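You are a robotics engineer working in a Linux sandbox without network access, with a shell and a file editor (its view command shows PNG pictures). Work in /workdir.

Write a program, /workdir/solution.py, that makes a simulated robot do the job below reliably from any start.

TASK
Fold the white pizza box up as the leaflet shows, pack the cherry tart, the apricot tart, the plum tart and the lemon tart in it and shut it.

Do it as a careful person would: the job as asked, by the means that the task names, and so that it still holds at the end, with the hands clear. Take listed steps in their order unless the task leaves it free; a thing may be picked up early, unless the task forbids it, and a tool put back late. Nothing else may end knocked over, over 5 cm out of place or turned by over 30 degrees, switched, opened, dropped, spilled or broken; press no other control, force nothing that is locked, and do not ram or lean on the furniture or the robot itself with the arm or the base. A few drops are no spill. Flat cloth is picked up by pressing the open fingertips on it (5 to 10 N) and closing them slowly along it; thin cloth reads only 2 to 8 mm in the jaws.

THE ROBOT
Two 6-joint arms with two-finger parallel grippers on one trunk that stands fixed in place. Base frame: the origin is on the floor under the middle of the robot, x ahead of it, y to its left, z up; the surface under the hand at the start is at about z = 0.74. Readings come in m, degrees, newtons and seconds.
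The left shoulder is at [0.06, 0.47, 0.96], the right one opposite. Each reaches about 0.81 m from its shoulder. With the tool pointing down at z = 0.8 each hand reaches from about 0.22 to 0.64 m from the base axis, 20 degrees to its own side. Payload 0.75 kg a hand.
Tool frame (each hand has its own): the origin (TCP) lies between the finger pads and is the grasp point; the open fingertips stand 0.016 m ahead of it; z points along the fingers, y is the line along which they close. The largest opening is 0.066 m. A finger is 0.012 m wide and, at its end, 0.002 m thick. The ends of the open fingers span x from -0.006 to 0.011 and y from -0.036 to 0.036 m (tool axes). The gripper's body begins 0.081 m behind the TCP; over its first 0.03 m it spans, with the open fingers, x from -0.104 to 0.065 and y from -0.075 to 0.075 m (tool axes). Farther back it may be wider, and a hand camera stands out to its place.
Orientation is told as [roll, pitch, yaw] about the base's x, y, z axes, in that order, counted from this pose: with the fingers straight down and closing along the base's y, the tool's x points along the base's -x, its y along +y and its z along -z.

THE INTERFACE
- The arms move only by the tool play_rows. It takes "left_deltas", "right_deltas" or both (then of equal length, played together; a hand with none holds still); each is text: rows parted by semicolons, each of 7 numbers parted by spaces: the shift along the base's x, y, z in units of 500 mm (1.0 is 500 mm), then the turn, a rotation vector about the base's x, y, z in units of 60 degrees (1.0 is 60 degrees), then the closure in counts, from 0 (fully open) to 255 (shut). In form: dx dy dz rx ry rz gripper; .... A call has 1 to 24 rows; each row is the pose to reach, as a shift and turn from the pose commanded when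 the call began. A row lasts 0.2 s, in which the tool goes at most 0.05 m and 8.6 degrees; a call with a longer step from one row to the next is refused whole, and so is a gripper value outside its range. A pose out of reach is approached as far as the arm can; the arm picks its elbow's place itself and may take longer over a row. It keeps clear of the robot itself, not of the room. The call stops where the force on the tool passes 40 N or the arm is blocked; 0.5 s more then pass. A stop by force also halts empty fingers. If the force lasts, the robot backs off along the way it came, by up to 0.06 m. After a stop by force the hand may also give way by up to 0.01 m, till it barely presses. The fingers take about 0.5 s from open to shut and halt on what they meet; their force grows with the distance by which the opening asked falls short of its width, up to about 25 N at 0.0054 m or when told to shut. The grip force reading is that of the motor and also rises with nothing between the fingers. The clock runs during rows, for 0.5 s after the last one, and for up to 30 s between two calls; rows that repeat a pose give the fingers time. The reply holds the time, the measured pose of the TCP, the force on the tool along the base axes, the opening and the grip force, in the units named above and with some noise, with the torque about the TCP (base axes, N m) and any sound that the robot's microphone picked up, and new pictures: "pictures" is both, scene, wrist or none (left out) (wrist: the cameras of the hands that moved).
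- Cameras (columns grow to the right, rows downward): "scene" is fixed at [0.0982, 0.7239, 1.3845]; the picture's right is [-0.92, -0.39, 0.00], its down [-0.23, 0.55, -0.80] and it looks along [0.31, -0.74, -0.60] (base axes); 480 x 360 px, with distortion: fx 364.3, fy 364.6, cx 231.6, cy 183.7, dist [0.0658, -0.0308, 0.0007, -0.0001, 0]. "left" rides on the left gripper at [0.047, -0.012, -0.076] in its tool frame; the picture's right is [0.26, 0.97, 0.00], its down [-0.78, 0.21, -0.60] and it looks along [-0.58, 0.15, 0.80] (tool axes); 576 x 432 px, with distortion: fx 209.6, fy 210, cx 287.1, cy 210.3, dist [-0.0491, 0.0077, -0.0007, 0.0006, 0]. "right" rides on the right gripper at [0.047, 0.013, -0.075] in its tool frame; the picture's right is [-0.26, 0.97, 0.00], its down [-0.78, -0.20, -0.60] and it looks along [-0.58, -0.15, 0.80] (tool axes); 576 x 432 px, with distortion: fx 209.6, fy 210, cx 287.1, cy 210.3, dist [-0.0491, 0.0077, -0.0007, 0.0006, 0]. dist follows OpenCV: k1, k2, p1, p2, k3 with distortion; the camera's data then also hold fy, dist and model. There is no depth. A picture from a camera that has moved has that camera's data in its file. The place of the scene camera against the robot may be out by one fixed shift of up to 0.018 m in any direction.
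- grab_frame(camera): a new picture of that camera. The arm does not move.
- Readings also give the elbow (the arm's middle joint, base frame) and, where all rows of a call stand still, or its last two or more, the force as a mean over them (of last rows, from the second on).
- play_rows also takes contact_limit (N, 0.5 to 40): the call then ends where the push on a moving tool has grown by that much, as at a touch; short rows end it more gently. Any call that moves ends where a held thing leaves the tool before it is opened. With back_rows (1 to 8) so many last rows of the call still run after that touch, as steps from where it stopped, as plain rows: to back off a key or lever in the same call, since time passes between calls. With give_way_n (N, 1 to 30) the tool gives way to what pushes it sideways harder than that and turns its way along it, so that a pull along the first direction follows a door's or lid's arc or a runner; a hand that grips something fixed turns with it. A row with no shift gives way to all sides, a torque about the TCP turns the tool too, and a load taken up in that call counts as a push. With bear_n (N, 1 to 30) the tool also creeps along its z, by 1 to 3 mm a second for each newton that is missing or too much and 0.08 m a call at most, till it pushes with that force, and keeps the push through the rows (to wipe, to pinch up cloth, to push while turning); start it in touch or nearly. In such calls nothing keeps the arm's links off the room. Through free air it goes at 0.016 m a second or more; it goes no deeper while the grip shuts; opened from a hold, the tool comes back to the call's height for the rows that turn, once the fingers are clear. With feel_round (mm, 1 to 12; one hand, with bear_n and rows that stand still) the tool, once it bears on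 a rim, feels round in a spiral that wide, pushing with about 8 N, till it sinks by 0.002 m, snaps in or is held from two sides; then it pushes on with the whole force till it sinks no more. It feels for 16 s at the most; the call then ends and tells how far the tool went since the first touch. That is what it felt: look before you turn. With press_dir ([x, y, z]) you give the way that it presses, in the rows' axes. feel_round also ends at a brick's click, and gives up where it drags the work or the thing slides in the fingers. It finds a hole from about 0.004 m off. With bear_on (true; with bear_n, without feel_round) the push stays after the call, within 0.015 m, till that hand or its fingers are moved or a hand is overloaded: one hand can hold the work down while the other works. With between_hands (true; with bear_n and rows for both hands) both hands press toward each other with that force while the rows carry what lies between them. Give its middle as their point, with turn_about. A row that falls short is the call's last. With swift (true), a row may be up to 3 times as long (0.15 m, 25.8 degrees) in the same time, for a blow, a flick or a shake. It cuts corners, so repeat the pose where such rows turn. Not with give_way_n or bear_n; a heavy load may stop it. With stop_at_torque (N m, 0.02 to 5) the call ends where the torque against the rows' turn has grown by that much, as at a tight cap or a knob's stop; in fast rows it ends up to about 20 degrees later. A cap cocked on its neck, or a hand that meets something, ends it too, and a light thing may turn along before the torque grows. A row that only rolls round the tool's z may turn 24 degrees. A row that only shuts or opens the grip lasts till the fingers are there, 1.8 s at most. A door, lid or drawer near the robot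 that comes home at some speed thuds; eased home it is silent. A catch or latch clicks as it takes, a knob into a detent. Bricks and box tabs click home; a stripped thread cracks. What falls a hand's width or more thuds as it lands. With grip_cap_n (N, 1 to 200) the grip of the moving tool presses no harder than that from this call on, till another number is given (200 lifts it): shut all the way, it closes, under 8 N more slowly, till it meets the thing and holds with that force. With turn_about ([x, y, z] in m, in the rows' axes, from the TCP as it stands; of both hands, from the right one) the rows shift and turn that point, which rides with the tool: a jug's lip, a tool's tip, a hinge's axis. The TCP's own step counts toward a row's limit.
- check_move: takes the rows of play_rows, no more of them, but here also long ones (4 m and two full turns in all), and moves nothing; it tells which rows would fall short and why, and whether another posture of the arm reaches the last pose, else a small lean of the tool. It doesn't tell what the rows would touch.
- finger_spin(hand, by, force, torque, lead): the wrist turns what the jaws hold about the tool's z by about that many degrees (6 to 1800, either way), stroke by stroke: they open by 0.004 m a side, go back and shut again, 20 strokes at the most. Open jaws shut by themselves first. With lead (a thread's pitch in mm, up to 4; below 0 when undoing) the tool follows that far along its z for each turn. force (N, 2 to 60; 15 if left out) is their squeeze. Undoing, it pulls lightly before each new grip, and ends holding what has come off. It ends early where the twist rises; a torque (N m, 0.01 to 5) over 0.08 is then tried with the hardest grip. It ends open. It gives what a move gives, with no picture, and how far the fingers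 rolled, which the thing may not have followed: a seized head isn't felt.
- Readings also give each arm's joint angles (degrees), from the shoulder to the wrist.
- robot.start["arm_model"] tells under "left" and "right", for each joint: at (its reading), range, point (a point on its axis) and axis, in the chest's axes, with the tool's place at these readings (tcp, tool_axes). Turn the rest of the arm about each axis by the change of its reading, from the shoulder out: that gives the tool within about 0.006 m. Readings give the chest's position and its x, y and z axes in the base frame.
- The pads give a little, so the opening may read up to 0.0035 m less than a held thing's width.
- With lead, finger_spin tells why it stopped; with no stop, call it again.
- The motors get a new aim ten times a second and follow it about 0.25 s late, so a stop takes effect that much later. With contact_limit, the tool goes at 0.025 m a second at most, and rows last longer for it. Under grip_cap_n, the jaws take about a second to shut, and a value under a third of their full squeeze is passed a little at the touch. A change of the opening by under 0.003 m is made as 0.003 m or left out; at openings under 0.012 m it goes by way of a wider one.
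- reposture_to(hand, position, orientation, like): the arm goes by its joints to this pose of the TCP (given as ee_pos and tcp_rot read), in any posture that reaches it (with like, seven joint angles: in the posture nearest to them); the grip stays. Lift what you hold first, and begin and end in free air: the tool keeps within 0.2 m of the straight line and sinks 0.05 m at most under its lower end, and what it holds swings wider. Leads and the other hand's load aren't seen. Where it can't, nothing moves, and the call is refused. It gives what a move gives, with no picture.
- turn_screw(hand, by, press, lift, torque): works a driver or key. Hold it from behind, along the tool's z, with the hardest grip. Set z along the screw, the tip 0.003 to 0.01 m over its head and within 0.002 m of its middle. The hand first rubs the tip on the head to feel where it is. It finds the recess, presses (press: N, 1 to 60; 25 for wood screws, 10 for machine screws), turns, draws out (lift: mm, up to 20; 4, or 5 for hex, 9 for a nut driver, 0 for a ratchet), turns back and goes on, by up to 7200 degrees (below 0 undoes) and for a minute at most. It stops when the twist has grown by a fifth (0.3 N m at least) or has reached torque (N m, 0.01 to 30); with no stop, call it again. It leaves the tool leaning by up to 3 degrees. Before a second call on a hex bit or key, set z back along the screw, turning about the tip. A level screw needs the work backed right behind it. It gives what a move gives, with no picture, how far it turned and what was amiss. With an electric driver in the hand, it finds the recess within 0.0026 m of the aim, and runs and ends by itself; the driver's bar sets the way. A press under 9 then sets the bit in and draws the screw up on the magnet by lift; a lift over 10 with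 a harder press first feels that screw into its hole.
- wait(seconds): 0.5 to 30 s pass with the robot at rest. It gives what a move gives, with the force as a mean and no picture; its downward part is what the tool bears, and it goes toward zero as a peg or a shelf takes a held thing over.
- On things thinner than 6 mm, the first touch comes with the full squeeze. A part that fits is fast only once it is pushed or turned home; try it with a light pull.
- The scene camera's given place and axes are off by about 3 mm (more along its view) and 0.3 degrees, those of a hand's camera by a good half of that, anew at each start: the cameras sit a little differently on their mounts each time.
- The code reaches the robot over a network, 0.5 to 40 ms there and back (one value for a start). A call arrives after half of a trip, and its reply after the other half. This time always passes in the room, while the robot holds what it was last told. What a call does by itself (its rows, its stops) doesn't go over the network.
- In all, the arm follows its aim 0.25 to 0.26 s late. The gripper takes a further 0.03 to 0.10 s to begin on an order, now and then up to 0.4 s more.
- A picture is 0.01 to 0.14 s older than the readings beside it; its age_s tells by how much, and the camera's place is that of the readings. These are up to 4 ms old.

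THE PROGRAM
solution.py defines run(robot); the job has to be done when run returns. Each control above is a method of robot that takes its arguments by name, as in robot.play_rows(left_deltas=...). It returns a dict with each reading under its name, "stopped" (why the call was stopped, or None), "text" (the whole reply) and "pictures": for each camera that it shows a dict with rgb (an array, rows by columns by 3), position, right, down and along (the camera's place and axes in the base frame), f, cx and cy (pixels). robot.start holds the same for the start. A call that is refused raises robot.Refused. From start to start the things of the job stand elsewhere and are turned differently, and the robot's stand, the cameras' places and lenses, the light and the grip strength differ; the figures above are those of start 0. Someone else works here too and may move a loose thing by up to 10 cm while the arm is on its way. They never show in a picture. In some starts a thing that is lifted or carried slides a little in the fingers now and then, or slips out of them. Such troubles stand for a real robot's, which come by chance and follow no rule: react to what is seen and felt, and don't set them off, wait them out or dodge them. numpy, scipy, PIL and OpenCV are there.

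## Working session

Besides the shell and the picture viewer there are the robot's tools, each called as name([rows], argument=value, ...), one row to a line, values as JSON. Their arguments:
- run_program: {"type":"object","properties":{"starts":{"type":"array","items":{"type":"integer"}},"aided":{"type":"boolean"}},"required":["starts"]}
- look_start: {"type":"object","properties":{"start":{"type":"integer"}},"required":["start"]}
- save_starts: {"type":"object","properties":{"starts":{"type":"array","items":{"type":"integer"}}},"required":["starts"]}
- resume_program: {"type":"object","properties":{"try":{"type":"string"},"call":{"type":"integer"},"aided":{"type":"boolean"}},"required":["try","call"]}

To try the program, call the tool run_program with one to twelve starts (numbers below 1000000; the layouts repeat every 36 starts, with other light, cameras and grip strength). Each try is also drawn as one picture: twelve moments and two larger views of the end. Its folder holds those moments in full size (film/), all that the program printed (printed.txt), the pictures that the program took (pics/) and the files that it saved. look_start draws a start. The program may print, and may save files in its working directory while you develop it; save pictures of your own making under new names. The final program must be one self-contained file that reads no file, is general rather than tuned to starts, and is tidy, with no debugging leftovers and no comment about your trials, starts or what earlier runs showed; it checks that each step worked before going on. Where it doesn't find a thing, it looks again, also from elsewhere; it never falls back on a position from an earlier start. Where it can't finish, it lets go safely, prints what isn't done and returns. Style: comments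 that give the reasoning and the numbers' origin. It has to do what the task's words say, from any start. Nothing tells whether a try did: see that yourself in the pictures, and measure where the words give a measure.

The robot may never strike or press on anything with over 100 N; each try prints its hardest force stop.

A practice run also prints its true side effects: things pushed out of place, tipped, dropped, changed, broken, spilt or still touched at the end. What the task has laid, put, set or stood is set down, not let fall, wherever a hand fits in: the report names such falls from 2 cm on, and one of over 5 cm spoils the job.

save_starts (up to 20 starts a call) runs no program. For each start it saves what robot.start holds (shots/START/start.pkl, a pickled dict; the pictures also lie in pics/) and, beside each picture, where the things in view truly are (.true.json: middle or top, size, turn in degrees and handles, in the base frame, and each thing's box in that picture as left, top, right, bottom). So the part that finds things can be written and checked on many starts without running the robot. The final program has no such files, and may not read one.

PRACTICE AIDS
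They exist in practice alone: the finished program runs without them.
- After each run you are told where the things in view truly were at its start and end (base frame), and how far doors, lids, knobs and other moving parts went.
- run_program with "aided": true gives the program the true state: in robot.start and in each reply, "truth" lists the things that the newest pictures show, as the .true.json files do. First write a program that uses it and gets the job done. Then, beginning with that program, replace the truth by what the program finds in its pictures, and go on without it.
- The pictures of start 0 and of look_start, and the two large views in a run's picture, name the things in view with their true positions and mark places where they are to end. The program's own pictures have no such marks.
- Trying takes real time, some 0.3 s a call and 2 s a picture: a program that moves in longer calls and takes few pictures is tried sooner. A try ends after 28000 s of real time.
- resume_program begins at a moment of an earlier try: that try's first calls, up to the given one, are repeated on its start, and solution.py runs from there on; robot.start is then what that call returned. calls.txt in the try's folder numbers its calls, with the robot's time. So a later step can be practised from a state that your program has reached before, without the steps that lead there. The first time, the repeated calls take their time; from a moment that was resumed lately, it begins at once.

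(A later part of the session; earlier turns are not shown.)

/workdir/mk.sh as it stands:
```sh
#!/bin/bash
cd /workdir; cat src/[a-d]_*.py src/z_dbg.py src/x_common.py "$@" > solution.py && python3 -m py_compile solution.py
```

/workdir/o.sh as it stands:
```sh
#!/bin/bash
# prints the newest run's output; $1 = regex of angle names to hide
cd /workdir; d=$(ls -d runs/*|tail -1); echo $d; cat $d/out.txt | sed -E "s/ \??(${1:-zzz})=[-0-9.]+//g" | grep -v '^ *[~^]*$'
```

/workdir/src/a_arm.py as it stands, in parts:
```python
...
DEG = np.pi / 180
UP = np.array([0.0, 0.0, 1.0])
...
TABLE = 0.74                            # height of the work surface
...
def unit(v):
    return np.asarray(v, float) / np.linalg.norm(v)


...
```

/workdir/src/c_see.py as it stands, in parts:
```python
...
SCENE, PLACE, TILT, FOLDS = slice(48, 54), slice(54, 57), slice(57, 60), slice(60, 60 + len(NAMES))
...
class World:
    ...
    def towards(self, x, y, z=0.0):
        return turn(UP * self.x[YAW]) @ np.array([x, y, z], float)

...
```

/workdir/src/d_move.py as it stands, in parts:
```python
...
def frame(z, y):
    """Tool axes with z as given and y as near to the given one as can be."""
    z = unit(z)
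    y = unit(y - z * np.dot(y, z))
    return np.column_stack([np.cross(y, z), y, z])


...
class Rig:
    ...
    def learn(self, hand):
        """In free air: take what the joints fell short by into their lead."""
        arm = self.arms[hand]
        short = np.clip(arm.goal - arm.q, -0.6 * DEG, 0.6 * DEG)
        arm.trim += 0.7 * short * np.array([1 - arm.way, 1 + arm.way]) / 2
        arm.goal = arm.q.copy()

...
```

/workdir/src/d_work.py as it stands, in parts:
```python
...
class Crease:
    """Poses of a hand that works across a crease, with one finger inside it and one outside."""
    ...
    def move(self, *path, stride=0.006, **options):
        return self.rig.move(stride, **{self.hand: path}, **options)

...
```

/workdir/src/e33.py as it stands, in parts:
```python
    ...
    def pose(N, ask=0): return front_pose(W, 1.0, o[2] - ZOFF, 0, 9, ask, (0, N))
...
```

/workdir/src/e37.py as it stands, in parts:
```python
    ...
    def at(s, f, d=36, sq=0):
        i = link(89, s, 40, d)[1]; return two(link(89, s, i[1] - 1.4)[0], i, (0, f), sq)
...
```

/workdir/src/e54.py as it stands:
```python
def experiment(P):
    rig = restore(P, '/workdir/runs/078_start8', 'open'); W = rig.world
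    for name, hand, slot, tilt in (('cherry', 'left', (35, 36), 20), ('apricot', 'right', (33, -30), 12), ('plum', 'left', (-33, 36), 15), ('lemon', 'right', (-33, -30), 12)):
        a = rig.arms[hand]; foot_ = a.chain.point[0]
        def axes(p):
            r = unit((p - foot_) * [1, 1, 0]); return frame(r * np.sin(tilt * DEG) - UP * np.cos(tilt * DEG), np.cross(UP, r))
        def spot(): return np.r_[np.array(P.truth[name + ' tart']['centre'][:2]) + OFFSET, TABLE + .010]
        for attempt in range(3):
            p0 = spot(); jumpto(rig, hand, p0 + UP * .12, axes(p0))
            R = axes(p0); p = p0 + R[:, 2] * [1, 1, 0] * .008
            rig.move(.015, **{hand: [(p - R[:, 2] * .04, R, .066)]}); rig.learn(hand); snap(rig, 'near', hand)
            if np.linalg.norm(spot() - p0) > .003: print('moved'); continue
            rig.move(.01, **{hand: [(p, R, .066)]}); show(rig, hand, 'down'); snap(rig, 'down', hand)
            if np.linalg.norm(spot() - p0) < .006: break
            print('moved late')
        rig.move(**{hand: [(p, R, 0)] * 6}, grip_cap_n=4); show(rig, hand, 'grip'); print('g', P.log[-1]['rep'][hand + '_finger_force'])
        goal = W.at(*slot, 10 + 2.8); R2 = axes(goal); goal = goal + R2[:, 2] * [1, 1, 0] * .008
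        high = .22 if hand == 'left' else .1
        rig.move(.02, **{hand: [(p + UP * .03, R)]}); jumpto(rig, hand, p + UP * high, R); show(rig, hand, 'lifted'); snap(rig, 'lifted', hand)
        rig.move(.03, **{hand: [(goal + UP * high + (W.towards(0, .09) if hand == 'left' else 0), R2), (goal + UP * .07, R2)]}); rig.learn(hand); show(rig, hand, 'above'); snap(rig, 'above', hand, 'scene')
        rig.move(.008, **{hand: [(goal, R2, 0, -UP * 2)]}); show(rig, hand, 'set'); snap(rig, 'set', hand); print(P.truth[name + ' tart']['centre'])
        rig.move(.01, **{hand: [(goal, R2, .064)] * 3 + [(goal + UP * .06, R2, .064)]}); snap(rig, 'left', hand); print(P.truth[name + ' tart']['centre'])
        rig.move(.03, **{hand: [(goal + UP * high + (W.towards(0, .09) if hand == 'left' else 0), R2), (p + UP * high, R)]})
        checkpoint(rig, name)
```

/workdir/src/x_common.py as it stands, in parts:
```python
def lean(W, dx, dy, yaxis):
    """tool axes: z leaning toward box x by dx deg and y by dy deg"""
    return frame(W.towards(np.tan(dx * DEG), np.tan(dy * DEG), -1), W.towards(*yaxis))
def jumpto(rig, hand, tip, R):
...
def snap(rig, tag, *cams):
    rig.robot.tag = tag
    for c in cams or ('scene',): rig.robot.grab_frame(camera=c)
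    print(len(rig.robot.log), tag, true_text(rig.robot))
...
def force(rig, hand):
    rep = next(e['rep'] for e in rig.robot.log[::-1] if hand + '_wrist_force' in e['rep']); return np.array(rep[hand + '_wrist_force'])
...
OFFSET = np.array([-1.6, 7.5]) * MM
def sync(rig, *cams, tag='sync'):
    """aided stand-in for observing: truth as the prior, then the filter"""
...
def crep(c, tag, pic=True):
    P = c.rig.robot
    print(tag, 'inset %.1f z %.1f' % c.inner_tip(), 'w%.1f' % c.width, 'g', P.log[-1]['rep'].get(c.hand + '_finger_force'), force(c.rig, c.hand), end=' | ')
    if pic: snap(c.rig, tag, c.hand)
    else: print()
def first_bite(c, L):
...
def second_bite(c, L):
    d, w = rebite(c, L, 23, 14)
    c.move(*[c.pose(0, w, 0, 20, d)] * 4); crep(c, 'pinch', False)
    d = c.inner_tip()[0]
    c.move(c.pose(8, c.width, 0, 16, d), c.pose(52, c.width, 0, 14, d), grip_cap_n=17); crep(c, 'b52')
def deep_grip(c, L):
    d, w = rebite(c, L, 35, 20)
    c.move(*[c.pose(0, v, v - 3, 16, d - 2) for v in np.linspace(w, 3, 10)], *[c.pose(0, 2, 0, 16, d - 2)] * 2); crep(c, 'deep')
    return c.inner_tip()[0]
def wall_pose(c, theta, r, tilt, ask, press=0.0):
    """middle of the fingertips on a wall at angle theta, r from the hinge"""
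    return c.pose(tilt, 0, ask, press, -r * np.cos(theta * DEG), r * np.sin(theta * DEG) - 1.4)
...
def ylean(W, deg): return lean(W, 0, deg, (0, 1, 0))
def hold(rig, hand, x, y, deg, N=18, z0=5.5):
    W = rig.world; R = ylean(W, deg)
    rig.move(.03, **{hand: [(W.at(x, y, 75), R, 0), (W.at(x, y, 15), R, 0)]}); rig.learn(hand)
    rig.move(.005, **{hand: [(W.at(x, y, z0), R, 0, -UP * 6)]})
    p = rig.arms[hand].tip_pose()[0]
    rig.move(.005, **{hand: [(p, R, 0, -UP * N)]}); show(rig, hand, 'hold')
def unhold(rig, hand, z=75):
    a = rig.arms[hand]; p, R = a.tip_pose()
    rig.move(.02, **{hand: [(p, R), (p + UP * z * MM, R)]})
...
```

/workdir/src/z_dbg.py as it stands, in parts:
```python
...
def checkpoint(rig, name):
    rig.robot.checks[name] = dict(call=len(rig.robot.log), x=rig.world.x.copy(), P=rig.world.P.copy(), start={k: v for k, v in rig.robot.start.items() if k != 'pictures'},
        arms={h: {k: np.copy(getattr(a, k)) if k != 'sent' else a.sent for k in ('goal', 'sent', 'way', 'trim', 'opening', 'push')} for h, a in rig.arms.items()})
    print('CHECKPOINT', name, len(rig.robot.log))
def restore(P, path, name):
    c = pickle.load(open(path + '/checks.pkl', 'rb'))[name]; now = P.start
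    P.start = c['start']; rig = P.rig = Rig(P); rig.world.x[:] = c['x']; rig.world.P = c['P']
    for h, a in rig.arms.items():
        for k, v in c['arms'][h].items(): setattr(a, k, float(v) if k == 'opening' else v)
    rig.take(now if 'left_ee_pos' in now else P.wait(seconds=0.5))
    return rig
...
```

resume_program(try="078_start8", call=580, aided=true)

```text
start 8: the program ran to its end; ended at 737 s after 13 calls; force stops 1, the hardest at 40 N; side effects: cherry tart is still touched; picture: runs/079_start8/film.png
truly, at the start (base frame, m): white pizza box middle [0.41, -0.125, 0.741], turned -2.0 degrees; cherry tart middle [0.361, 0.388, 0.751], turned -47.0 degrees; white pizza box inside top [0.41, -0.123, 0.743], turned -2.0 degrees; apricot tart middle [0.45, -0.415, 0.751], turned 57.0 degrees; plum tart middle [0.538, 0.393, 0.751], turned 169.0 degrees; lemon tart middle [0.56, -0.455, 0.751], turned -56.0 degrees; white pizza box inner wall middle [0.403, -0.3, 0.741], turned to 0.0 degrees (shut 90.0, open 0.0); white pizza box wall top middle [0.404, -0.273, 0.741], turned to -0.0 degrees (shut 90.0, open 0.0); white pizza box front wall middle [0.405, -0.246, 0.741], turned to -0.0 degrees (shut 90.0, open 0.0); white pizza box right front ear middle [0.52, -0.252, 0.741], turned to -0.0 degrees (shut 90.0, open 0.0); white pizza box left front ear middle [0.289, -0.243, 0.741], turned to -0.0 degrees (shut 90.0, open 0.0); white pizza box left back ear middle [0.299, -0.001, 0.741], turned to 0.0 degrees (shut 90.0, open 0.0); white pizza box left lid wing middle [0.313, 0.118, 0.741], turned to 0.0 degrees (shut 90.0, open 0.0); white pizza box back wall middle [0.414, -0.004, 0.741], turned to -0.0 degrees (shut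 90.0, open 0.0); white pizza box lid middle [0.418, 0.111, 0.741], turned to 0.0 degrees (shut 90.0, open 0.0); white pizza box right side middle [0.525, -0.129, 0.741], turned to 0.0 degrees (shut 90.0, open 0.0)
truly, at the end (base frame, m): white pizza box middle [0.412, -0.07, 0.741], turned -3.0 degrees; cherry tart middle [0.473, -0.019, 0.859], turned -72.0 degrees; white pizza box inside top [0.412, -0.068, 0.743], turned -3.0 degrees; plum tart middle [0.538, 0.393, 0.751], turned 169.0 degrees; lemon tart middle [0.56, -0.455, 0.751], turned -56.0 degrees; white pizza box right back ear middle [0.482, 0.02, 0.766], turned to 90.1 degrees (shut 90.0, open 0.0); white pizza box right side middle [0.504, -0.075, 0.766], turned to 89.5 degrees (shut 90.0, open 0.0); white pizza box wall top middle [0.407, -0.163, 0.789], turned to 92.7 degrees (shut 90.0, open 0.0); white pizza box inner wall middle [0.408, -0.16, 0.766], turned to 86.5 degrees (shut 90.0, open 0.0); white pizza box front wall middle [0.407, -0.167, 0.766], turned to 89.4 degrees (shut 90.0, open 0.0); white pizza box right lid wing middle [0.51, 0.117, 0.848], turned to 87.9 degrees (shut 90.0, open 0.0); white pizza box back wall middle [0.418, 0.046, 0.756], turned to 36.1 degrees (shut 90.0, open 0.0); white pizza box left side middle [0.321, -0.065, 0.766], turned to 89.5 degrees (shut 90.0, open 0.0); white pizza box left back ear middle [0.352, 0.025, 0.766], turned to 93.2 degrees (shut 90.0, open 0.0); white pizza box lid middle [0.423, 0.132, 0.832], turned to 6.8 degrees (shut 90.0, open 0.0); white pizza box left lid wing middle [0.334, 0.126, 0.848], turned to 87.5 degrees (shut 90.0, open 0.0)
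truly, parts that move: white pizza box inner wall turns from 90 (shut) to 0 (open) degrees: 0 at the start, 0 to 86.5 on the way, 86.5 at the end; white pizza box wall top turns from 90 (shut) to 0 (open) degrees: -0 at the start, -0 to 92.7 on the way, 92.7 at the end; white pizza box front wall turns from 90 (shut) to 0 (open) degrees: -0 at the start, -0 to 89.4 on the way, 89.4 at the end; white pizza box right front ear turns from 90 (shut) to 0 (open) degrees: -0 at the start, -0 to -0 on the way, -0 at the end; white pizza box left front ear turns from 90 (shut) to 0 (open) degrees: -0 at the start, -0 to -0 on the way, -0 at the end; white pizza box left back ear turns from 90 (shut) to 0 (open) degrees: 0 at the start, 0 to 93.2 on the way, 93.2 at the end; white pizza box left lid wing turns from 90 (shut) to 0 (open) degrees: 0 at the start, 0 to 87.5 on the way, 87.5 at the end; white pizza box back wall turns from 90 (shut) to 0 (open) degrees: -0 at the start, -0 to 90.6 on the way, 36.1 at the end
```

```bash
cd /workdir; ./o.sh 'front|top|inner|fe.|be.|side.|wing.|flap'
```

```text
runs/079_start8
3 near box(412.0 -70.0 741.0 y-3.0 t0.0) back=36.1 lid=6.8
moved
6 near box(412.0 -70.0 741.0 y-3.0 t0.0) back=36.1 lid=6.8
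7 down l tip [-88.4 385.8  10.2] lag [ 1.  -0.6  0.2] F [ 5.7 -1.6 -3. ] w66.0 q [ 25.  16. 142.  17.   3. -10.]
8 down box(412.0 -70.0 741.0 y-3.0 t0.0) back=36.1 lid=6.8
9 grip l tip [-88.8 385.8  10.1] lag [ 0.6 -0.7  0.1] F [-0.9  0.5 -0.1] w48.4 q [ 25.  16. 143.  21.   3. -14.]
g 2.8
11 lifted l tip [-89.2 386.4 230.6] lag [ 0.2 -0.1  0.6] F [  0.9   1.7 -10.7] w48.4 q [ 25. -18. 126.   5.  54.   2.]
12 lifted box(412.0 -70.0 741.0 y-3.0 t0.0) back=36.1 lid=6.8
13 STOPPED stopped in row 18 (left hand): the force on the tool passed its limit at 40 N (the readings are from after the stop) (hand on the other arm); the commanded pose is now the measured one
13 TEXT left hand out of reach, approached as far as the arm can: row 18 (row 18: the arm would meet the other arm; short by 0.014 m and 1.0 degrees)
Traceback (most recent call last):
  File "solution.py", line 781, in run
    try: experiment(P)
  File "solution.py", line 980, in experiment
    rig.move(.03, **{hand: [(goal + UP * high + (W.towards(0, .09) if hand == 'left' else 0), R2), (goal + UP * .07, R2)]}); rig.learn(hand); show(rig, hand, 'above'); snap(rig, 'above', hand, 'scene')
  File "solution.py", line 671, in move
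    return self.play({hand: self.track(hand, path, stride) for hand, path in paths.items() if path}, **options)
  File "solution.py", line 649, in play
    raise Halted(reply["stopped"] or "out of reach")
<run_path>.Halted: stopped in row 18 (left hand): the force on the tool passed its limit at 40 N (the readings are from after the stop) (hand on the other arm); the commanded pose is now the measured one
```

```bash
cd /workdir; sed -i "s/^    for name, hand, slot, tilt in/    jumpto(rig, 'right', W.at(0, -330, 160), ylean(W, 0))\n    for name, hand, slot, tilt in/" src/e54.py; ./mk.sh src/e54.py
```

```text
(no output)
```

resume_program(try="078_start8", call=580, aided=true)

```text
start 8: the program ran to its end; ended at 824 s after 72 calls; force stops 0; side effects: none; picture: runs/080_start8/film.png
truly, at the start (base frame, m): white pizza box middle [0.41, -0.125, 0.741], turned -2.0 degrees; cherry tart middle [0.361, 0.388, 0.751], turned -47.0 degrees; white pizza box inside top [0.41, -0.123, 0.743], turned -2.0 degrees; apricot tart middle [0.45, -0.415, 0.751], turned 57.0 degrees; plum tart middle [0.538, 0.393, 0.751], turned 169.0 degrees; lemon tart middle [0.56, -0.455, 0.751], turned -56.0 degrees; white pizza box inner wall middle [0.403, -0.3, 0.741], turned to 0.0 degrees (shut 90.0, open 0.0); white pizza box wall top middle [0.404, -0.273, 0.741], turned to -0.0 degrees (shut 90.0, open 0.0); white pizza box front wall middle [0.405, -0.246, 0.741], turned to -0.0 degrees (shut 90.0, open 0.0); white pizza box right front ear middle [0.52, -0.252, 0.741], turned to -0.0 degrees (shut 90.0, open 0.0); white pizza box left front ear middle [0.289, -0.243, 0.741], turned to -0.0 degrees (shut 90.0, open 0.0); white pizza box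 left back ear middle [0.299, -0.001, 0.741], turned to 0.0 degrees (shut 90.0, open 0.0); white pizza box left lid wing middle [0.313, 0.118, 0.741], turned to 0.0 degrees (shut 90.0, open 0.0); white pizza box back wall middle [0.414, -0.004, 0.741], turned to -0.0 degrees (shut 90.0, open 0.0); white pizza box lid middle [0.418, 0.111, 0.741], turned to 0.0 degrees (shut 90.0, open 0.0); white pizza box right side middle [0.525, -0.129, 0.741], turned to 0.0 degrees (shut 90.0, open 0.0)
truly, at the end (base frame, m): white pizza box middle [0.412, -0.07, 0.741], turned -3.0 degrees; cherry tart middle [0.451, -0.037, 0.754], turned -72.0 degrees; white pizza box inside top [0.412, -0.068, 0.743], turned -3.0 degrees; apricot tart middle [0.444, -0.099, 0.754], turned 95.0 degrees; plum tart middle [0.381, -0.031, 0.754], turned 120.0 degrees; lemon tart middle [0.377, -0.099, 0.754], turned -7.0 degrees; white pizza box lid flap middle [0.425, 0.185, 0.908], turned to 92.4 degrees (shut 90.0, open 0.0); white pizza box right lid wing middle [0.51, 0.117, 0.848], turned to 87.9 degrees (shut 90.0, open 0.0); white pizza box lid middle [0.423, 0.132, 0.832], turned to 6.8 degrees (shut 90.0, open 0.0); white pizza box wall top middle [0.407, -0.163, 0.789], turned to 92.7 degrees (shut 90.0, open 0.0); white pizza box front wall middle [0.407, -0.167, 0.766], turned to 89.4 degrees (shut 90.0, open 0.0); white pizza box inner wall middle [0.408, -0.16, 0.766], turned to 86.5 degrees (shut 90.0, open 0.0); white pizza box left lid wing middle [0.334, 0.127, 0.848], turned to 87.5 degrees (shut 90.0, open 0.0); white pizza box right side middle [0.504, -0.075, 0.766], turned to 89.5 degrees (shut 90.0, open 0.0); white pizza box back wall middle [0.418, 0.046, 0.756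], turned to 36.1 degrees (shut 90.0, open 0.0); pizza box leaflet middle [0.753, -0.059, 0.873], turned -103.0 degrees
truly, parts that move: white pizza box inner wall turns from 90 (shut) to 0 (open) degrees: 0 at the start, 0 to 86.5 on the way, 86.5 at the end; white pizza box wall top turns from 90 (shut) to 0 (open) degrees: -0 at the start, -0 to 92.7 on the way, 92.7 at the end; white pizza box front wall turns from 90 (shut) to 0 (open) degrees: -0 at the start, -0 to 89.4 on the way, 89.4 at the end; white pizza box right front ear turns from 90 (shut) to 0 (open) degrees: -0 at the start, -0 to 89.6 on the way, 89.6 at the end; white pizza box left front ear turns from 90 (shut) to 0 (open) degrees: -0 at the start, -0 to 89.6 on the way, 89.6 at the end; white pizza box left back ear turns from 90 (shut) to 0 (open) degrees: 0 at the start, 0 to 93.2 on the way, 93.2 at the end; white pizza box left lid wing turns from 90 (shut) to 0 (open) degrees: 0 at the start, 0 to 87.5 on the way, 87.5 at the end; white pizza box back wall turns from 90 (shut) to 0 (open) degrees: -0 at the start, -0 to 36.1 on the way, 36.1 at the end
```

```bash
cd /workdir; ./o.sh 'front|top|inner|fe.|be.|side.|wing.|flap|back|lid'
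```

```text
runs/080_start8
4 near box(412.0 -70.0 741.0 y-3.0 t0.0)
moved
7 near box(412.0 -70.0 741.0 y-3.0 t0.0)
8 down l tip [-91.5 387.    9.4] lag [-2.1  0.6 -0.6] F [-2.1  2.1 -2.8] w66.0 q [ 25.  16. 143.  14.   3.  -8.]
9 down box(412.0 -70.0 741.0 y-3.0 t0.0)
10 grip l tip [-91.4 386.7   9.6] lag [-2.   0.3 -0.4] F [-2.5  0.1 -0.6] w46.2 q [ 25.  16. 143.  14.   4.  -8.]
g 9.8
12 lifted l tip [-88.7 386.6 230.4] lag [0.7 0.2 0.4] F [  0.8   0.1 -10.2] w45.9 q [ 25. -18. 126.   5.  54.   2.]
13 lifted box(412.0 -70.0 741.0 y-3.0 t0.0)
14 above l tip [35.9 34.8 78.3] lag [0. 0. 0.] F [-8.4 11.3 -3.4] w45.9 q [50. 54. 49.  5. 59.  2.]
16 above box(412.0 -70.0 741.0 y-3.0 t0.0)
17 set l tip [36.7 34.4 12.4] lag [-0.1  0.5 -0.4] F [-8.8  9.9 -0.1] w46.2 q [50. 60. 51.  5. 51.  2.]
18 set box(412.0 -70.0 741.0 y-3.0 t0.0)
[0.451, -0.037, 0.754]
20 left box(412.0 -70.0 741.0 y-3.0 t0.0)
[0.451, -0.037, 0.754]
CHECKPOINT cherry 21
24 near box(412.0 -70.0 741.0 y-3.0 t0.0)
25 down r tip [  51.5 -342.3   10.4] lag [ 0.9 -0.   0.4] F [-0.7 -1.2 -1.5] w66.0 q [ 11.  25. 121.  -7.  21.   2.]
26 down box(412.0 -70.0 741.0 y-3.0 t0.0)
27 grip r tip [  50.9 -340.9   10.3] lag [0.3 1.4 0.3] F [-2.7 -1.6  0.3] w47.1 q [ 11.  25. 121.  -7.  21.   2.]
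g 3.1
29 lifted r tip [  52.  -342.8  110.6] lag [ 1.4 -0.5  0.6] F [-3.1 -0.9 -9.1] w47.1 q [ 11.  10. 118.  -6.  38.   1.]
30 lifted box(412.0 -70.0 741.0 y-3.0 t0.0)
31 above r tip [ 32.8 -31.6  81. ] lag [0. 0. 0.] F [-8.3 -9.  -3.6] w47.1 q [46. 37. 81. -5. 50.  1.]
33 above box(412.0 -70.0 741.0 y-3.0 t0.0)
34 set r tip [ 34.5 -28.9  13.6] lag [ 0.3 -0.1  0.8] F [-12.8 -12.2   2.3] w47.1 q [46. 44. 82. -5. 41.  1.]
35 set box(412.0 -70.0 741.0 y-3.0 t0.0)
[0.445, -0.099, 0.754]
37 left box(412.0 -70.0 741.0 y-3.0 t0.0)
[0.444, -0.099, 0.754]
CHECKPOINT apricot 38
41 near box(412.0 -70.0 741.0 y-3.0 t0.0)
42 down l tip [107.8 467.   11.1] lag [ 0.6 -1.   1.1] F [-7.1 -0.8 -0.7] w64.2 q [ 7. 36. 98.  6. 33.  1.]
43 down box(412.0 -70.0 741.0 y-3.0 t0.0)
44 grip l tip [109.3 468.1  11.6] lag [2.1 0.2 1.6] F [1.9 0.7 0.6] w45.3 q [ 7. 36. 98.  5. 32.  2.]
g 2.2
46 lifted l tip [107.9 469.1 230.8] lag [0.7 1.1 0.8] F [-0.2  0.8 -9.4] w45.9 q [ 6. 17. 83.  5. 67.  2.]
47 lifted box(412.0 -70.0 741.0 y-3.0 t0.0)
48 above l tip [-30.   35.2  84.6] lag [0. 0. 0.] F [-2.3  4.9 -2.1] w45.9 q [55. 47. 61.  5. 59.  1.]
50 above box(412.0 -70.0 741.0 y-3.0 t0.0)
51 set l tip [-31.4  35.5  13.5] lag [0.4 1.1 0.7] F [-8.2 13.   0.6] w45.9 q [55. 53. 63.  5. 51.  1.]
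52 set box(412.0 -70.0 741.0 y-3.0 t0.0)
[0.381, -0.031, 0.754]
54 left box(412.0 -70.0 741.0 y-3.0 t0.0)
[0.381, -0.031, 0.754]
CHECKPOINT plum 55
58 near box(412.0 -70.0 741.0 y-3.0 t0.0)
59 down r tip [ 163.4 -378.3   12. ] lag [ 2.4 -0.   2. ] F [-5.2 -0.4 -0.8] w64.2 q [ 4. 38. 94. -6. 34.  1.]
60 down box(412.0 -70.0 741.0 y-3.0 t0.0)
61 grip r tip [ 163.3 -377.3   12. ] lag [2.2 0.9 2. ] F [ 1.9 -0.1 -0.6] w47.7 q [ 4. 38. 94. -5. 34.  0.]
g 2.9
63 lifted r tip [ 162.7 -378.3  111.3] lag [ 1.7 -0.   1.3] F [-1.9  0.5 -7.8] w47.7 q [ 4. 27. 91. -5. 49.  0.]
64 lifted box(412.0 -70.0 741.0 y-3.0 t0.0)
65 above r tip [-32.4 -30.3  83. ] lag [0. 0. 0.] F [-3.4 -3.8 -1.5] w47.7 q [52. 29. 94. -6. 43.  1.]
67 above box(412.0 -70.0 741.0 y-3.0 t0.0)
68 set r tip [-33.4 -30.3  11.9] lag [-1.4 -1.6 -0.9] F [-8.4 -9.  -0.7] w47.7 q [52. 38. 95. -5. 35.  1.]
69 set box(412.0 -70.0 741.0 y-3.0 t0.0)
[0.377, -0.099, 0.754]
71 left box(412.0 -70.0 741.0 y-3.0 t0.0)
[0.377, -0.099, 0.754]
CHECKPOINT lemon 72
```

```bash
cd /workdir
cat > src/e55.py <<'E'
def experiment(P):
    rig = restore(P, '/workdir/runs/080_start8', 'lemon'); W = rig.world
    def one(b, r=205): return (W.at(0, 96.6 + r * np.cos(b * DEG) + 3 * np.sin(b * DEG), 4 + r * np.sin(b * DEG)), ylean(W, -np.interp(b, [60, 90], [55, 35])), 0)
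    def two(f, a=150): return (W.at(0, 96.6 - a * np.cos(f * DEG) + 3 * np.sin(f * DEG), 52 + a * np.sin(f * DEG) + 3 * np.cos(f * DEG)), ylean(W, -35), 0)
    jumpto(rig, 'left', W.at(0, 340, 160), ylean(W, -55)); jumpto(rig, 'right', W.at(0, -170, 60), ylean(W, 45))
    rig.move(.03, left=[(W.at(0, 320, 110), ylean(W, -55), 0), one(32)], right=[(W.at(0, -160, 50), ylean(W, 45), 0)], grip_cap_n=200); snap(rig, 'behind', 'scene')
    rig.move(.02, left=[one(v) for v in range(40, 91, 5)]); snap(rig, 'up', 'scene', 'right')
    last = 90
    for f in (65, 55, 45, 35, 25, 16, 12, 8, 4, 0):
        rig.move(.01, left=[two(v, np.interp(v, [45, 65], [110, 150])) for v in np.linspace(last, f, 4)[1:]]); last = f; snap(rig, 'f%d' % f, 'right', 'scene')
        if f in (25, 16): checkpoint(rig, 'f%d' % f)
    checkpoint(rig, 'f0')
E
./mk.sh src/e55.py
```

```text
(no output)
```

resume_program(try="080_start8", call=652, aided=true)

```text
start 8: the program ran to its end; ended at 851 s after 37 calls; force stops 0; side effects: tart box lid is still touched; picture: runs/081_start8/film.png
truly, at the start (base frame, m): white pizza box middle [0.41, -0.125, 0.741], turned -2.0 degrees; cherry tart middle [0.361, 0.388, 0.751], turned -47.0 degrees; white pizza box inside top [0.41, -0.123, 0.743], turned -2.0 degrees; apricot tart middle [0.45, -0.415, 0.751], turned 57.0 degrees; plum tart middle [0.538, 0.393, 0.751], turned 169.0 degrees; lemon tart middle [0.56, -0.455, 0.751], turned -56.0 degrees; white pizza box inner wall middle [0.403, -0.3, 0.741], turned to 0.0 degrees (shut 90.0, open 0.0); white pizza box wall top middle [0.404, -0.273, 0.741], turned to -0.0 degrees (shut 90.0, open 0.0); white pizza box front wall middle [0.405, -0.246, 0.741], turned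 to -0.0 degrees (shut 90.0, open 0.0); white pizza box right front ear middle [0.52, -0.252, 0.741], turned to -0.0 degrees (shut 90.0, open 0.0); white pizza box left front ear middle [0.289, -0.243, 0.741], turned to -0.0 degrees (shut 90.0, open 0.0); white pizza box left back ear middle [0.299, -0.001, 0.741], turned to 0.0 degrees (shut 90.0, open 0.0); white pizza box left lid wing middle [0.313, 0.118, 0.741], turned to 0.0 degrees (shut 90.0, open 0.0); white pizza box back wall middle [0.414, -0.004, 0.741], turned to -0.0 degrees (shut 90.0, open 0.0); white pizza box lid middle [0.418, 0.111, 0.741], turned to 0.0 degrees (shut 90.0, open 0.0); white pizza box right side middle [0.525, -0.129, 0.741], turned to 0.0 degrees (shut 90.0, open 0.0)
truly, at the end (base frame, m): white pizza box middle [0.415, -0.078, 0.741], turned -3.0 degrees; cherry tart middle [0.455, -0.044, 0.754], turned -72.0 degrees; white pizza box inside top [0.415, -0.077, 0.743], turned -3.0 degrees; apricot tart middle [0.448, -0.108, 0.754], turned 95.0 degrees; plum tart middle [0.384, -0.038, 0.754], turned 120.0 degrees; lemon tart middle [0.38, -0.108, 0.754], turned -7.0 degrees; white pizza box lid middle [0.416, -0.072, 0.81], turned to 76.6 degrees (shut 90.0, open 0.0); white pizza box wall top middle [0.411, -0.172, 0.789], turned to 92.6 degrees (shut 90.0, open 0.0); white pizza box front wall middle [0.41, -0.175, 0.766], turned to 89.4 degrees (shut 90.0, open 0.0); white pizza box lid flap middle [0.411, -0.164, 0.81], turned to 92.7 degrees (shut 90.0, open 0.0); white pizza box inner wall middle [0.411, -0.168, 0.766], turned to 86.5 degrees (shut 90.0, open 0.0); white pizza box right lid wing middle [0.503, -0.084, 0.792], turned to 87.9 degrees (shut 90.0, open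 0.0); white pizza box right front ear middle [0.473, -0.175, 0.766], turned to 89.6 degrees (shut 90.0, open 0.0); white pizza box left front ear middle [0.348, -0.169, 0.766], turned to 89.6 degrees (shut 90.0, open 0.0); white pizza box left lid wing middle [0.328, -0.075, 0.792], turned to 87.6 degrees (shut 90.0, open 0.0); white pizza box right side middle [0.507, -0.083, 0.766], turned to 89.5 degrees (shut 90.0, open 0.0)
truly, parts that move: white pizza box inner wall turns from 90 (shut) to 0 (open) degrees: 0 at the start, 0 to 86.5 on the way, 86.5 at the end; white pizza box wall top turns from 90 (shut) to 0 (open) degrees: -0 at the start, -0 to 92.7 on the way, 92.6 at the end; white pizza box front wall turns from 90 (shut) to 0 (open) degrees: -0 at the start, -0 to 89.4 on the way, 89.4 at the end; white pizza box right front ear turns from 90 (shut) to 0 (open) degrees: -0 at the start, -0 to 89.6 on the way, 89.6 at the end; white pizza box left front ear turns from 90 (shut) to 0 (open) degrees: -0 at the start, -0 to 89.6 on the way, 89.6 at the end; white pizza box left back ear turns from 90 (shut) to 0 (open) degrees: 0 at the start, 0 to 93.2 on the way, 93.2 at the end; white pizza box left lid wing turns from 90 (shut) to 0 (open) degrees: 0 at the start, 0 to 87.6 on the way, 87.6 at the end; white pizza box back wall turns from 90 (shut) to 0 (open) degrees: -0 at the start, -0 to 90.6 on the way, 90.5 at the end
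```

```bash
cd /workdir; ./o.sh 'front|top|inner|fe.|be.|side.'
```

```text
runs/081_start8
4 behind box(412.0 -70.0 741.0 y-3.0 t0.0) lid=6.8 flap=92.4 wing+=87.9 wing-=87.5
7 up box(412.0 -70.0 741.0 y-3.0 t0.0) lid=13.4 flap=92.4 wing+=87.9 wing-=87.5
10 f65 box(412.0 -70.0 741.0 y-3.0 t0.0) back=90.5 lid=23.4 flap=92.4 wing+=87.9 wing-=87.5
13 f55 box(413.0 -71.0 741.0 y-3.0 t0.0) back=90.6 lid=32.3 flap=92.4 wing+=87.9 wing-=87.5
16 f45 box(413.0 -72.0 741.0 y-3.0 t0.0) back=90.5 lid=42.5 flap=92.4 wing+=87.9 wing-=87.5
19 f35 box(413.0 -73.0 741.0 y-3.0 t0.0) back=90.5 lid=52.0 flap=92.3 wing+=87.9 wing-=87.5
22 f25 box(413.0 -73.0 741.0 y-3.0 t0.0) back=90.5 lid=62.4 flap=92.3 wing+=87.9 wing-=87.5
CHECKPOINT f25 22
25 f16 box(413.0 -73.0 741.0 y-3.0 t0.0) ?back=90.5 lid=71.7 flap=92.3 wing+=87.9 wing-=87.5
CHECKPOINT f16 25
28 f12 box(413.0 -73.0 741.0 y-3.0 t0.0) ?back=90.5 lid=75.9 flap=92.3 wing+=87.9 wing-=87.6
31 f8 box(413.0 -74.0 741.0 y-3.0 t0.0) ?back=90.5 lid=76.7 flap=92.5 wing+=87.9 wing-=87.6
34 f4 box(414.0 -76.0 741.0 y-3.0 t0.0) ?back=90.5 lid=76.7 flap=92.7 wing+=87.9 wing-=87.6
37 f0 box(415.0 -78.0 741.0 y-3.0 t0.0) ?back=90.5 lid=76.6 flap=92.7 wing+=87.9 wing-=87.6
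CHECKPOINT f0 37
```

```bash
cd /workdir
cat > src/e56.py <<'E'
def experiment(P):
    rig = restore(P, '/workdir/runs/081_start8', 'f25'); W = rig.world; W.x[PLACE][:2] += [.001, -.003]
    def two(f, a=150): return (W.at(0, 96.6 - a * np.cos(f * DEG) + 3 * np.sin(f * DEG), 52 + a * np.sin(f * DEG) + 3 * np.cos(f * DEG)), ylean(W, -35), 0)
    for f, a in ((20, 85), (16, 65), (12, 55), (8, 48), (4, 45), (3, 80), (2, 120), (1, 160), (0, 165), (-1, 165), (-2, 165), (-3, 165)):
        rig.move(.006, left=[two(f, a)]); print(force(rig, 'left'), end=' '); snap(rig, 'f%d/%d' % (f, a), 'right', 'scene')
    checkpoint(rig, 'shut')
    for f in (0, 3, 8, 15, 30):
        rig.move(.006, left=[two(f, 165)]); snap(rig, 'r%d' % f, 'right', 'scene')
E
./mk.sh src/e56.py
```

```text
(no output)
```

resume_program(try="081_start8", call=674, aided=true)

```text
start 8: the program ran to its end; ended at 855 s after 21 calls; force stops 0; side effects: tart box lid is still touched; picture: runs/082_start8/film.png
truly, at the start (base frame, m): white pizza box middle [0.41, -0.125, 0.741], turned -2.0 degrees; cherry tart middle [0.361, 0.388, 0.751], turned -47.0 degrees; white pizza box inside top [0.41, -0.123, 0.743], turned -2.0 degrees; apricot tart middle [0.45, -0.415, 0.751], turned 57.0 degrees; plum tart middle [0.538, 0.393, 0.751], turned 169.0 degrees; lemon tart middle [0.56, -0.455, 0.751], turned -56.0 degrees; white pizza box inner wall middle [0.403, -0.3, 0.741], turned to 0.0 degrees (shut 90.0, open 0.0); white pizza box wall top middle [0.404, -0.273, 0.741], turned to -0.0 degrees (shut 90.0, open 0.0); white pizza box front wall middle [0.405, -0.246, 0.741], turned to -0.0 degrees (shut 90.0, open 0.0); white pizza box right front ear middle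 [0.52, -0.252, 0.741], turned to -0.0 degrees (shut 90.0, open 0.0); white pizza box left front ear middle [0.289, -0.243, 0.741], turned to -0.0 degrees (shut 90.0, open 0.0); white pizza box left back ear middle [0.299, -0.001, 0.741], turned to 0.0 degrees (shut 90.0, open 0.0); white pizza box left lid wing middle [0.313, 0.118, 0.741], turned to 0.0 degrees (shut 90.0, open 0.0); white pizza box back wall middle [0.414, -0.004, 0.741], turned to -0.0 degrees (shut 90.0, open 0.0); white pizza box lid middle [0.418, 0.111, 0.741], turned to 0.0 degrees (shut 90.0, open 0.0); white pizza box right side middle [0.525, -0.129, 0.741], turned to 0.0 degrees (shut 90.0, open 0.0)
truly, at the end (base frame, m): white pizza box middle [0.414, -0.083, 0.741], turned -3.0 degrees; white pizza box lid middle [0.414, -0.078, 0.794], turned to 87.0 degrees (shut 90.0, open 0.0); white pizza box wall top middle [0.409, -0.176, 0.789], turned to 92.6 degrees (shut 90.0, open 0.0); white pizza box front wall middle [0.409, -0.179, 0.766], turned to 89.4 degrees (shut 90.0, open 0.0); white pizza box lid flap middle [0.409, -0.169, 0.778], turned to 92.7 degrees (shut 90.0, open 0.0); white pizza box inner wall middle [0.409, -0.172, 0.766], turned to 86.5 degrees (shut 90.0, open 0.0); white pizza box right side middle [0.505, -0.087, 0.766], turned to 89.5 degrees (shut 90.0, open 0.0); white pizza box left side middle [0.322, -0.078, 0.766], turned to 89.5 degrees (shut 90.0, open 0.0); white pizza box back wall middle [0.419, 0.014, 0.766], turned to 90.4 degrees (shut 90.0, open 0.0); pizza box leaflet middle [0.753, -0.059, 0.873], turned -103.0 degrees
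truly, parts that move: white pizza box inner wall turns from 90 (shut) to 0 (open) degrees: 0 at the start, 0 to 86.5 on the way, 86.5 at the end; white pizza box wall top turns from 90 (shut) to 0 (open) degrees: -0 at the start, -0 to 92.7 on the way, 92.6 at the end; white pizza box front wall turns from 90 (shut) to 0 (open) degrees: -0 at the start, -0 to 89.4 on the way, 89.4 at the end; white pizza box right front ear turns from 90 (shut) to 0 (open) degrees: -0 at the start, -0 to -0 on the way, -0 at the end; white pizza box left front ear turns from 90 (shut) to 0 (open) degrees: -0 at the start, -0 to -0 on the way, -0 at the end; white pizza box left back ear turns from 90 (shut) to 0 (open) degrees: 0 at the start, 0 to 93.2 on the way, 93.2 at the end; white pizza box left lid wing turns from 90 (shut) to 0 (open) degrees: 0 at the start, 0 to 87.5 on the way, 87.5 at the end; white pizza box back wall turns from 90 (shut) to 0 (open) degrees: -0 at the start, -0 to 90.6 on the way, 90.4 at the end
```

```bash
cd /workdir; ./o.sh 'front|top|inner|fe.|be.|side.'
```

```text
runs/082_start8
[-12.7  11.9  -1.3] 3 f20/85 box(413.0 -73.0 741.0 y-3.0 t0.0) back=90.5 lid=66.6 flap=92.3 wing+=87.9
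[ 0.8 -2.9  1.1] 6 f16/65 box(413.0 -72.0 741.0 y-3.0 t0.0) back=90.5 lid=69.4 flap=92.3 ?wing+=87.9
[ 1.3 -2.7  1.3] 9 f12/55 box(413.0 -72.0 741.0 y-3.0 t0.0) back=89.2 lid=74.1 flap=92.3 ?wing+=87.9
[ 2.3 -3.7 -0.3] 12 f8/48 box(413.0 -72.0 741.0 y-3.0 t0.0) back=86.7 lid=81.1 flap=92.3 ?wing+=87.9
[-5.9  2.8 -0.5] 15 f4/45 box(413.0 -72.0 741.0 y-3.0 t0.0) back=86.6 lid=85.1 flap=92.3 ?wing+=87.9
[0.2 0.8 0.9] 18 f3/80 box(414.0 -80.0 741.0 y-3.0 t0.0) back=90.2 lid=84.3 flap=94.0 ?wing+=87.9
[-9.1 11.6 -0.9] 21 f2/120 box(414.0 -83.0 741.0 y-3.0 t0.0) back=90.4 lid=86.9 flap=92.7 ?wing+=87.9
Traceback (most recent call last):
  File "solution.py", line 781, in run
    try: experiment(P)
  File "solution.py", line 965, in experiment
    rig.move(.006, left=[two(f, a)]); print(force(rig, 'left'), end=' '); snap(rig, 'f%d/%d' % (f, a), 'right', 'scene')
  File "solution.py", line 671, in move
    return self.play({hand: self.track(hand, path, stride) for hand, path in paths.items() if path}, **options)
  File "solution.py", line 664, in track
    raise Halted("a pose is out of reach")
<run_path>.Halted: a pose is out of reach
```

```bash
cd /workdir; sed -i 's/(1, 160), (0, 165), (-1, 165), (-2, 165), (-3, 165)/(0, 120), (-1, 120), (-2, 120), (-3, 120), (-4, 120)/; s/two(f, 165)/two(f, 120)/' src/e56.py; ./mk.sh src/e56.py
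```

```text
(no output)
```

resume_program(try="081_start8", call=674, aided=true)

```text
start 8: the program ran to its end; ended at 869 s after 51 calls; force stops 0; side effects: tart box lid is still touched; picture: runs/083_start8/film.png
truly, at the start (base frame, m): white pizza box middle [0.41, -0.125, 0.741], turned -2.0 degrees; cherry tart middle [0.361, 0.388, 0.751], turned -47.0 degrees; white pizza box inside top [0.41, -0.123, 0.743], turned -2.0 degrees; apricot tart middle [0.45, -0.415, 0.751], turned 57.0 degrees; plum tart middle [0.538, 0.393, 0.751], turned 169.0 degrees; lemon tart middle [0.56, -0.455, 0.751], turned -56.0 degrees; white pizza box inner wall middle [0.403, -0.3, 0.741], turned to 0.0 degrees (shut 90.0, open 0.0); white pizza box wall top middle [0.404, -0.273, 0.741], turned to -0.0 degrees (shut 90.0, open 0.0); white pizza box front wall middle [0.405, -0.246, 0.741], turned to -0.0 degrees (shut 90.0, open 0.0); white pizza box right front ear middle [0.52, -0.252, 0.741], turned to -0.0 degrees (shut 90.0, open 0.0); white pizza box left front ear middle [0.289, -0.243, 0.741], turned to -0.0 degrees (shut 90.0, open 0.0); white pizza box left back ear middle [0.299, -0.001, 0.741], turned to 0.0 degrees (shut 90.0, open 0.0); white pizza box left lid wing middle [0.313, 0.118, 0.741], turned to 0.0 degrees (shut 90.0, open 0.0); white pizza box back wall middle [0.414, -0.004, 0.741], turned to -0.0 degrees (shut 90.0, open 0.0); white pizza box lid middle [0.418, 0.111, 0.741], turned to 0.0 degrees (shut 90.0, open 0.0); white pizza box right side middle [0.525, -0.129, 0.741], turned to 0.0 degrees (shut 90.0, open 0.0)
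truly, at the end (base frame, m): white pizza box middle [0.413, -0.085, 0.741], turned -3.0 degrees; cherry tart middle [0.452, -0.051, 0.754], turned -73.0 degrees; white pizza box inside top [0.413, -0.084, 0.743], turned -3.0 degrees; apricot tart middle [0.445, -0.115, 0.754], turned 95.0 degrees; plum tart middle [0.382, -0.044, 0.754], turned 120.0 degrees; lemon tart middle [0.377, -0.114, 0.754], turned -7.0 degrees; white pizza box lid middle [0.414, -0.062, 0.836], turned to 66.0 degrees (shut 90.0, open 0.0); white pizza box wall top middle [0.408, -0.179, 0.789], turned to 92.6 degrees (shut 90.0, open 0.0); white pizza box front wall middle [0.408, -0.182, 0.766], turned to 89.4 degrees (shut 90.0, open 0.0); white pizza box inner wall middle [0.408, -0.175, 0.766], turned to 86.5 degrees (shut 90.0, open 0.0); white pizza box lid flap middle [0.41, -0.15, 0.865], turned to 92.4 degrees (shut 90.0, open 0.0); white pizza box right lid wing middle [0.501, -0.079, 0.821], turned to 87.9 degrees (shut 90.0, open 0.0); white pizza box back wall middle [0.419, 0.014, 0.765], turned to 83.3 degrees (shut 90.0, open 0.0); white pizza box right side middle [0.505, -0.091, 0.766], turned to 89.5 degrees (shut 90.0, open 0.0); white pizza box left side middle [0.322, -0.08, 0.766], turned to 89.5 degrees (shut 90.0, open 0.0); white pizza box right back ear middle [0.483, 0.004, 0.766], turned to 89.1 degrees (shut 90.0, open 0.0)
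truly, parts that move: white pizza box inner wall turns from 90 (shut) to 0 (open) degrees: 0 at the start, 0 to 86.5 on the way, 86.5 at the end; white pizza box wall top turns from 90 (shut) to 0 (open) degrees: -0 at the start, -0 to 92.6 on the way, 92.6 at the end; white pizza box front wall turns from 90 (shut) to 0 (open) degrees: -0 at the start, -0 to 89.4 on the way, 89.4 at the end; white pizza box right front ear turns from 90 (shut) to 0 (open) degrees: -0 at the start, -0 to -0 on the way, -0 at the end; white pizza box left front ear turns from 90 (shut) to 0 (open) degrees: -0 at the start, -0 to -0 on the way, -0 at the end; white pizza box left back ear turns from 90 (shut) to 0 (open) degrees: 0 at the start, 0 to 93.2 on the way, 93.2 at the end; white pizza box left lid wing turns from 90 (shut) to 0 (open) degrees: 0 at the start, 0 to 0 on the way, 0 at the end; white pizza box back wall turns from 90 (shut) to 0 (open) degrees: -0 at the start, -0 to 90.5 on the way, 83.3 at the end
```

```bash
cd /workdir; ./o.sh 'front|top|inner|fe.|be.|side.' | tail -12
```

```text
[ 1.5  0.2 -0.4] 21 f2/120 box(413.0 -86.0 741.0 y-3.0 t0.0) back=90.1 lid=86.8 flap=92.6 ?wing+=87.9
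[ 16.7 -17.2  -1.9] 24 f0/120 box(413.0 -85.0 741.0 y-3.0 t0.0) back=90.3 lid=90.1 flap=92.5 ?wing+=87.9
[-13.3  15.3  -0.3] 27 f-1/120 box(413.0 -85.0 741.0 y-3.0 t0.0) back=90.5 lid=90.6 flap=92.5 ?wing+=87.9
[ 4.6 -2.9 -1.5] 30 f-2/120 box(413.0 -85.0 741.0 y-3.0 t0.0) back=90.5 lid=90.8 flap=92.5 ?wing+=87.9
[-5.3  4.6  1.1] 33 f-3/120 box(413.0 -85.0 741.0 y-3.0 t0.0) back=90.5 lid=91.6 flap=92.5 ?wing+=87.9
[-4.3  5.9  2.2] 36 f-4/120 box(413.0 -85.0 741.0 y-3.0 t0.0) back=90.5 lid=91.6 flap=92.5 ?wing+=87.9
CHECKPOINT shut 36
39 r0 box(413.0 -85.0 741.0 y-3.0 t0.0) back=89.7 lid=90.0 flap=92.5 ?wing+=87.9
42 r3 box(413.0 -85.0 741.0 y-3.0 t0.0) back=88.8 lid=87.2 flap=92.5 ?wing+=87.9
45 r8 box(413.0 -85.0 741.0 y-3.0 t0.0) back=87.4 lid=85.1 flap=92.4 ?wing+=87.9
48 r15 box(413.0 -85.0 741.0 y-3.0 t0.0) back=85.7 lid=77.6 flap=92.4 ?wing+=87.9
51 r30 box(413.0 -85.0 741.0 y-3.0 t0.0) back=83.3 lid=66.0 flap=92.4 wing+=87.9
```

```bash
cd /workdir
cat > src/e57.py <<'E'
def experiment(P):
    rig = restore(P, '/workdir/runs/073_start8', 'wing1'); W = rig.world
    c = Crease(rig, 'left', (0, 327.4), (0, 1), 1); c.level = 5.8
    c.move(c.pose(0, 42, 52, rise=90), c.pose(0, 42, 52, rise=25), stride=.03); rig.learn('left'); sync(rig, 'left')
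    first_bite(c, 40); second_bite(c, 40); d = deep_grip(c, 40)
    c.move(c.pose(8, 2, 0, 12, d), c.pose(-30, 2, 0, 12, d), c.pose(-30, 14, 24, 0, d + 4, 6), wall_pose(c, 60, 80, -25, 24), stride=.01); crep(c, 'released')
    sync(rig, 'left', 'scene'); checkpoint(rig, 'flap')
    hold(rig, 'right', 0, 40, 35, 10)
    def up(b, ask=0):
        u = np.array([np.cos(b * DEG), np.sin(b * DEG)]); y, z = np.array([96.6, 4]) + 172 * u + 20 * np.array([-u[1], u[0]])
        return (W.at(-87.6, y, z), lean(W, 0, -10 + b * .3, (1, 0, 0)), ask)
    p = up(0, .024); jumpto(rig, 'left', p[0] + UP * .09, p[1]); rig.move(.02, left=[(p[0] + UP * .05,) + p[1:], p, up(0), up(0), up(0), up(0)], grip_cap_n=12)
    rig.move(.02, left=[up(v) for v in np.arange(5, 71, 5)]); snap(rig, 'lift', 'scene')
    rig.move(.02, left=[up(v) for v in np.arange(65, 19, -5)])
    p = up(20, .024); rig.move(.02, left=[p, p, (p[0] - p[1][:, 2] * .08,) + p[1:]]); snap(rig, 'free', 'scene')
    def one(b, r=205): return (W.at(0, 96.6 + r * np.cos(b * DEG) + 3 * np.sin(b * DEG), 4 + r * np.sin(b * DEG)), ylean(W, -np.interp(b, [60, 90], [55, 35])), 0)
    def two(f, a=150): return (W.at(0, 96.6 - a * np.cos(f * DEG) + 3 * np.sin(f * DEG), 52 + a * np.sin(f * DEG) + 3 * np.cos(f * DEG)), ylean(W, -35), 0)
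    rig.move(.03, left=[(W.at(0, 380, 200), ylean(W, -45), 0), (W.at(0, 380, 60), ylean(W, -55), 0), (W.at(0, 340, 40), ylean(W, -55), 0), one(10)])
    rig.move(.02, left=[one(v) for v in range(15, 91, 5)] + [two(v) for v in (85, 80, 75, 70)]); snap(rig, 'up', 'scene')
    rig.move(.02, left=[one(b) for b in (90, 75, 60, 45, 33)])
    unhold(rig, 'right', 120)
    rig.move(left=[(W.at(0, 340, 120), ylean(W, -55), 0), (W.at(0, 350, 240), ylean(W, -30), 0)])
    sync(rig, 'right', 'scene'); checkpoint(rig, 'open')
    jumpto(rig, 'right', W.at(0, -330, 160), ylean(W, 0))
    for name, hand, slot, tilt in (('cherry', 'left', (35, 36), 18), ('apricot', 'right', (33, -30), 12), ('plum', 'left', (-33, 36), 15), ('lemon', 'right', (-33, -30), 12)):
        a = rig.arms[hand]; foot_ = a.chain.point[0]
        def axes(p):
            r = unit((p - foot_) * [1, 1, 0]); return frame(r * np.sin(tilt * DEG) - UP * np.cos(tilt * DEG), np.cross(UP, r))
        def spot(): return np.r_[np.array(P.truth[name + ' tart']['centre'][:2]) + OFFSET, TABLE + .010]
        for attempt in range(3):
            p0 = spot(); jumpto(rig, hand, p0 + UP * .12, axes(p0))
            R = axes(p0); p = p0 + R[:, 2] * [1, 1, 0] * .008
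            rig.move(.015, **{hand: [(p - R[:, 2] * .04, R, .066)]}); rig.learn(hand); P.grab_frame(camera=hand)
            if np.linalg.norm(spot() - p0) > .003: print('moved'); continue
            rig.move(.01, **{hand: [(p, R, .066)]}); P.grab_frame(camera=hand)
            if np.linalg.norm(spot() - p0) < .006: break
            print('moved late')
        rig.move(**{hand: [(p, R, 0)] * 6}, grip_cap_n=2.5); print('g', P.log[-1]['rep'][hand + '_finger_force'], a.width)
        goal = W.at(*slot, 10 + 2.8); R2 = axes(goal); goal = goal + R2[:, 2] * [1, 1, 0] * .008
        high = .24 if hand == 'left' else .1
        rig.move(.02, **{hand: [(p + UP * .03, R)]}); jumpto(rig, hand, p + UP * high, R)
        rig.move(.03, **{hand: [(goal + UP * high + (W.towards(0, .12) if hand == 'left' else 0), R2), (goal + UP * .07, R2)]}); rig.learn(hand)
        rig.move(.008, **{hand: [(goal, R2, 0, -UP * 2)]}); print('g', P.log[-1]['rep'][hand + '_finger_force'], a.width)
        rig.move(.01, **{hand: [(goal, R2, .060)] * 3 + [(goal + UP * .06, R2, .060)]})
        rig.move(.03, **{hand: [(goal + UP * high + (W.towards(0, .12) if hand == 'left' else 0), R2), (p + UP * high, R)]})
    checkpoint(rig, 'packed')
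    jumpto(rig, 'left', W.at(0, 360, 160), ylean(W, -55)); jumpto(rig, 'right', W.at(0, -200, 120), ylean(W, 45))
    rig.move(.03, left=[(W.at(0, 320, 100), ylean(W, -55), 0), one(30)], right=[(W.at(0, -190, 120), ylean(W, 45), 0)], grip_cap_n=200)
    rig.move(.02, left=[one(v) for v in range(40, 91, 5)])
    rig.move(.012, left=[two(v, np.interp(v, [45, 65], [110, 150])) for v in np.arange(85, 29, -5)]); sync(rig, 'right', 'scene')
    checkpoint(rig, 'f30')
E
./mk.sh src/e57.py
```

```text
(no output)
```

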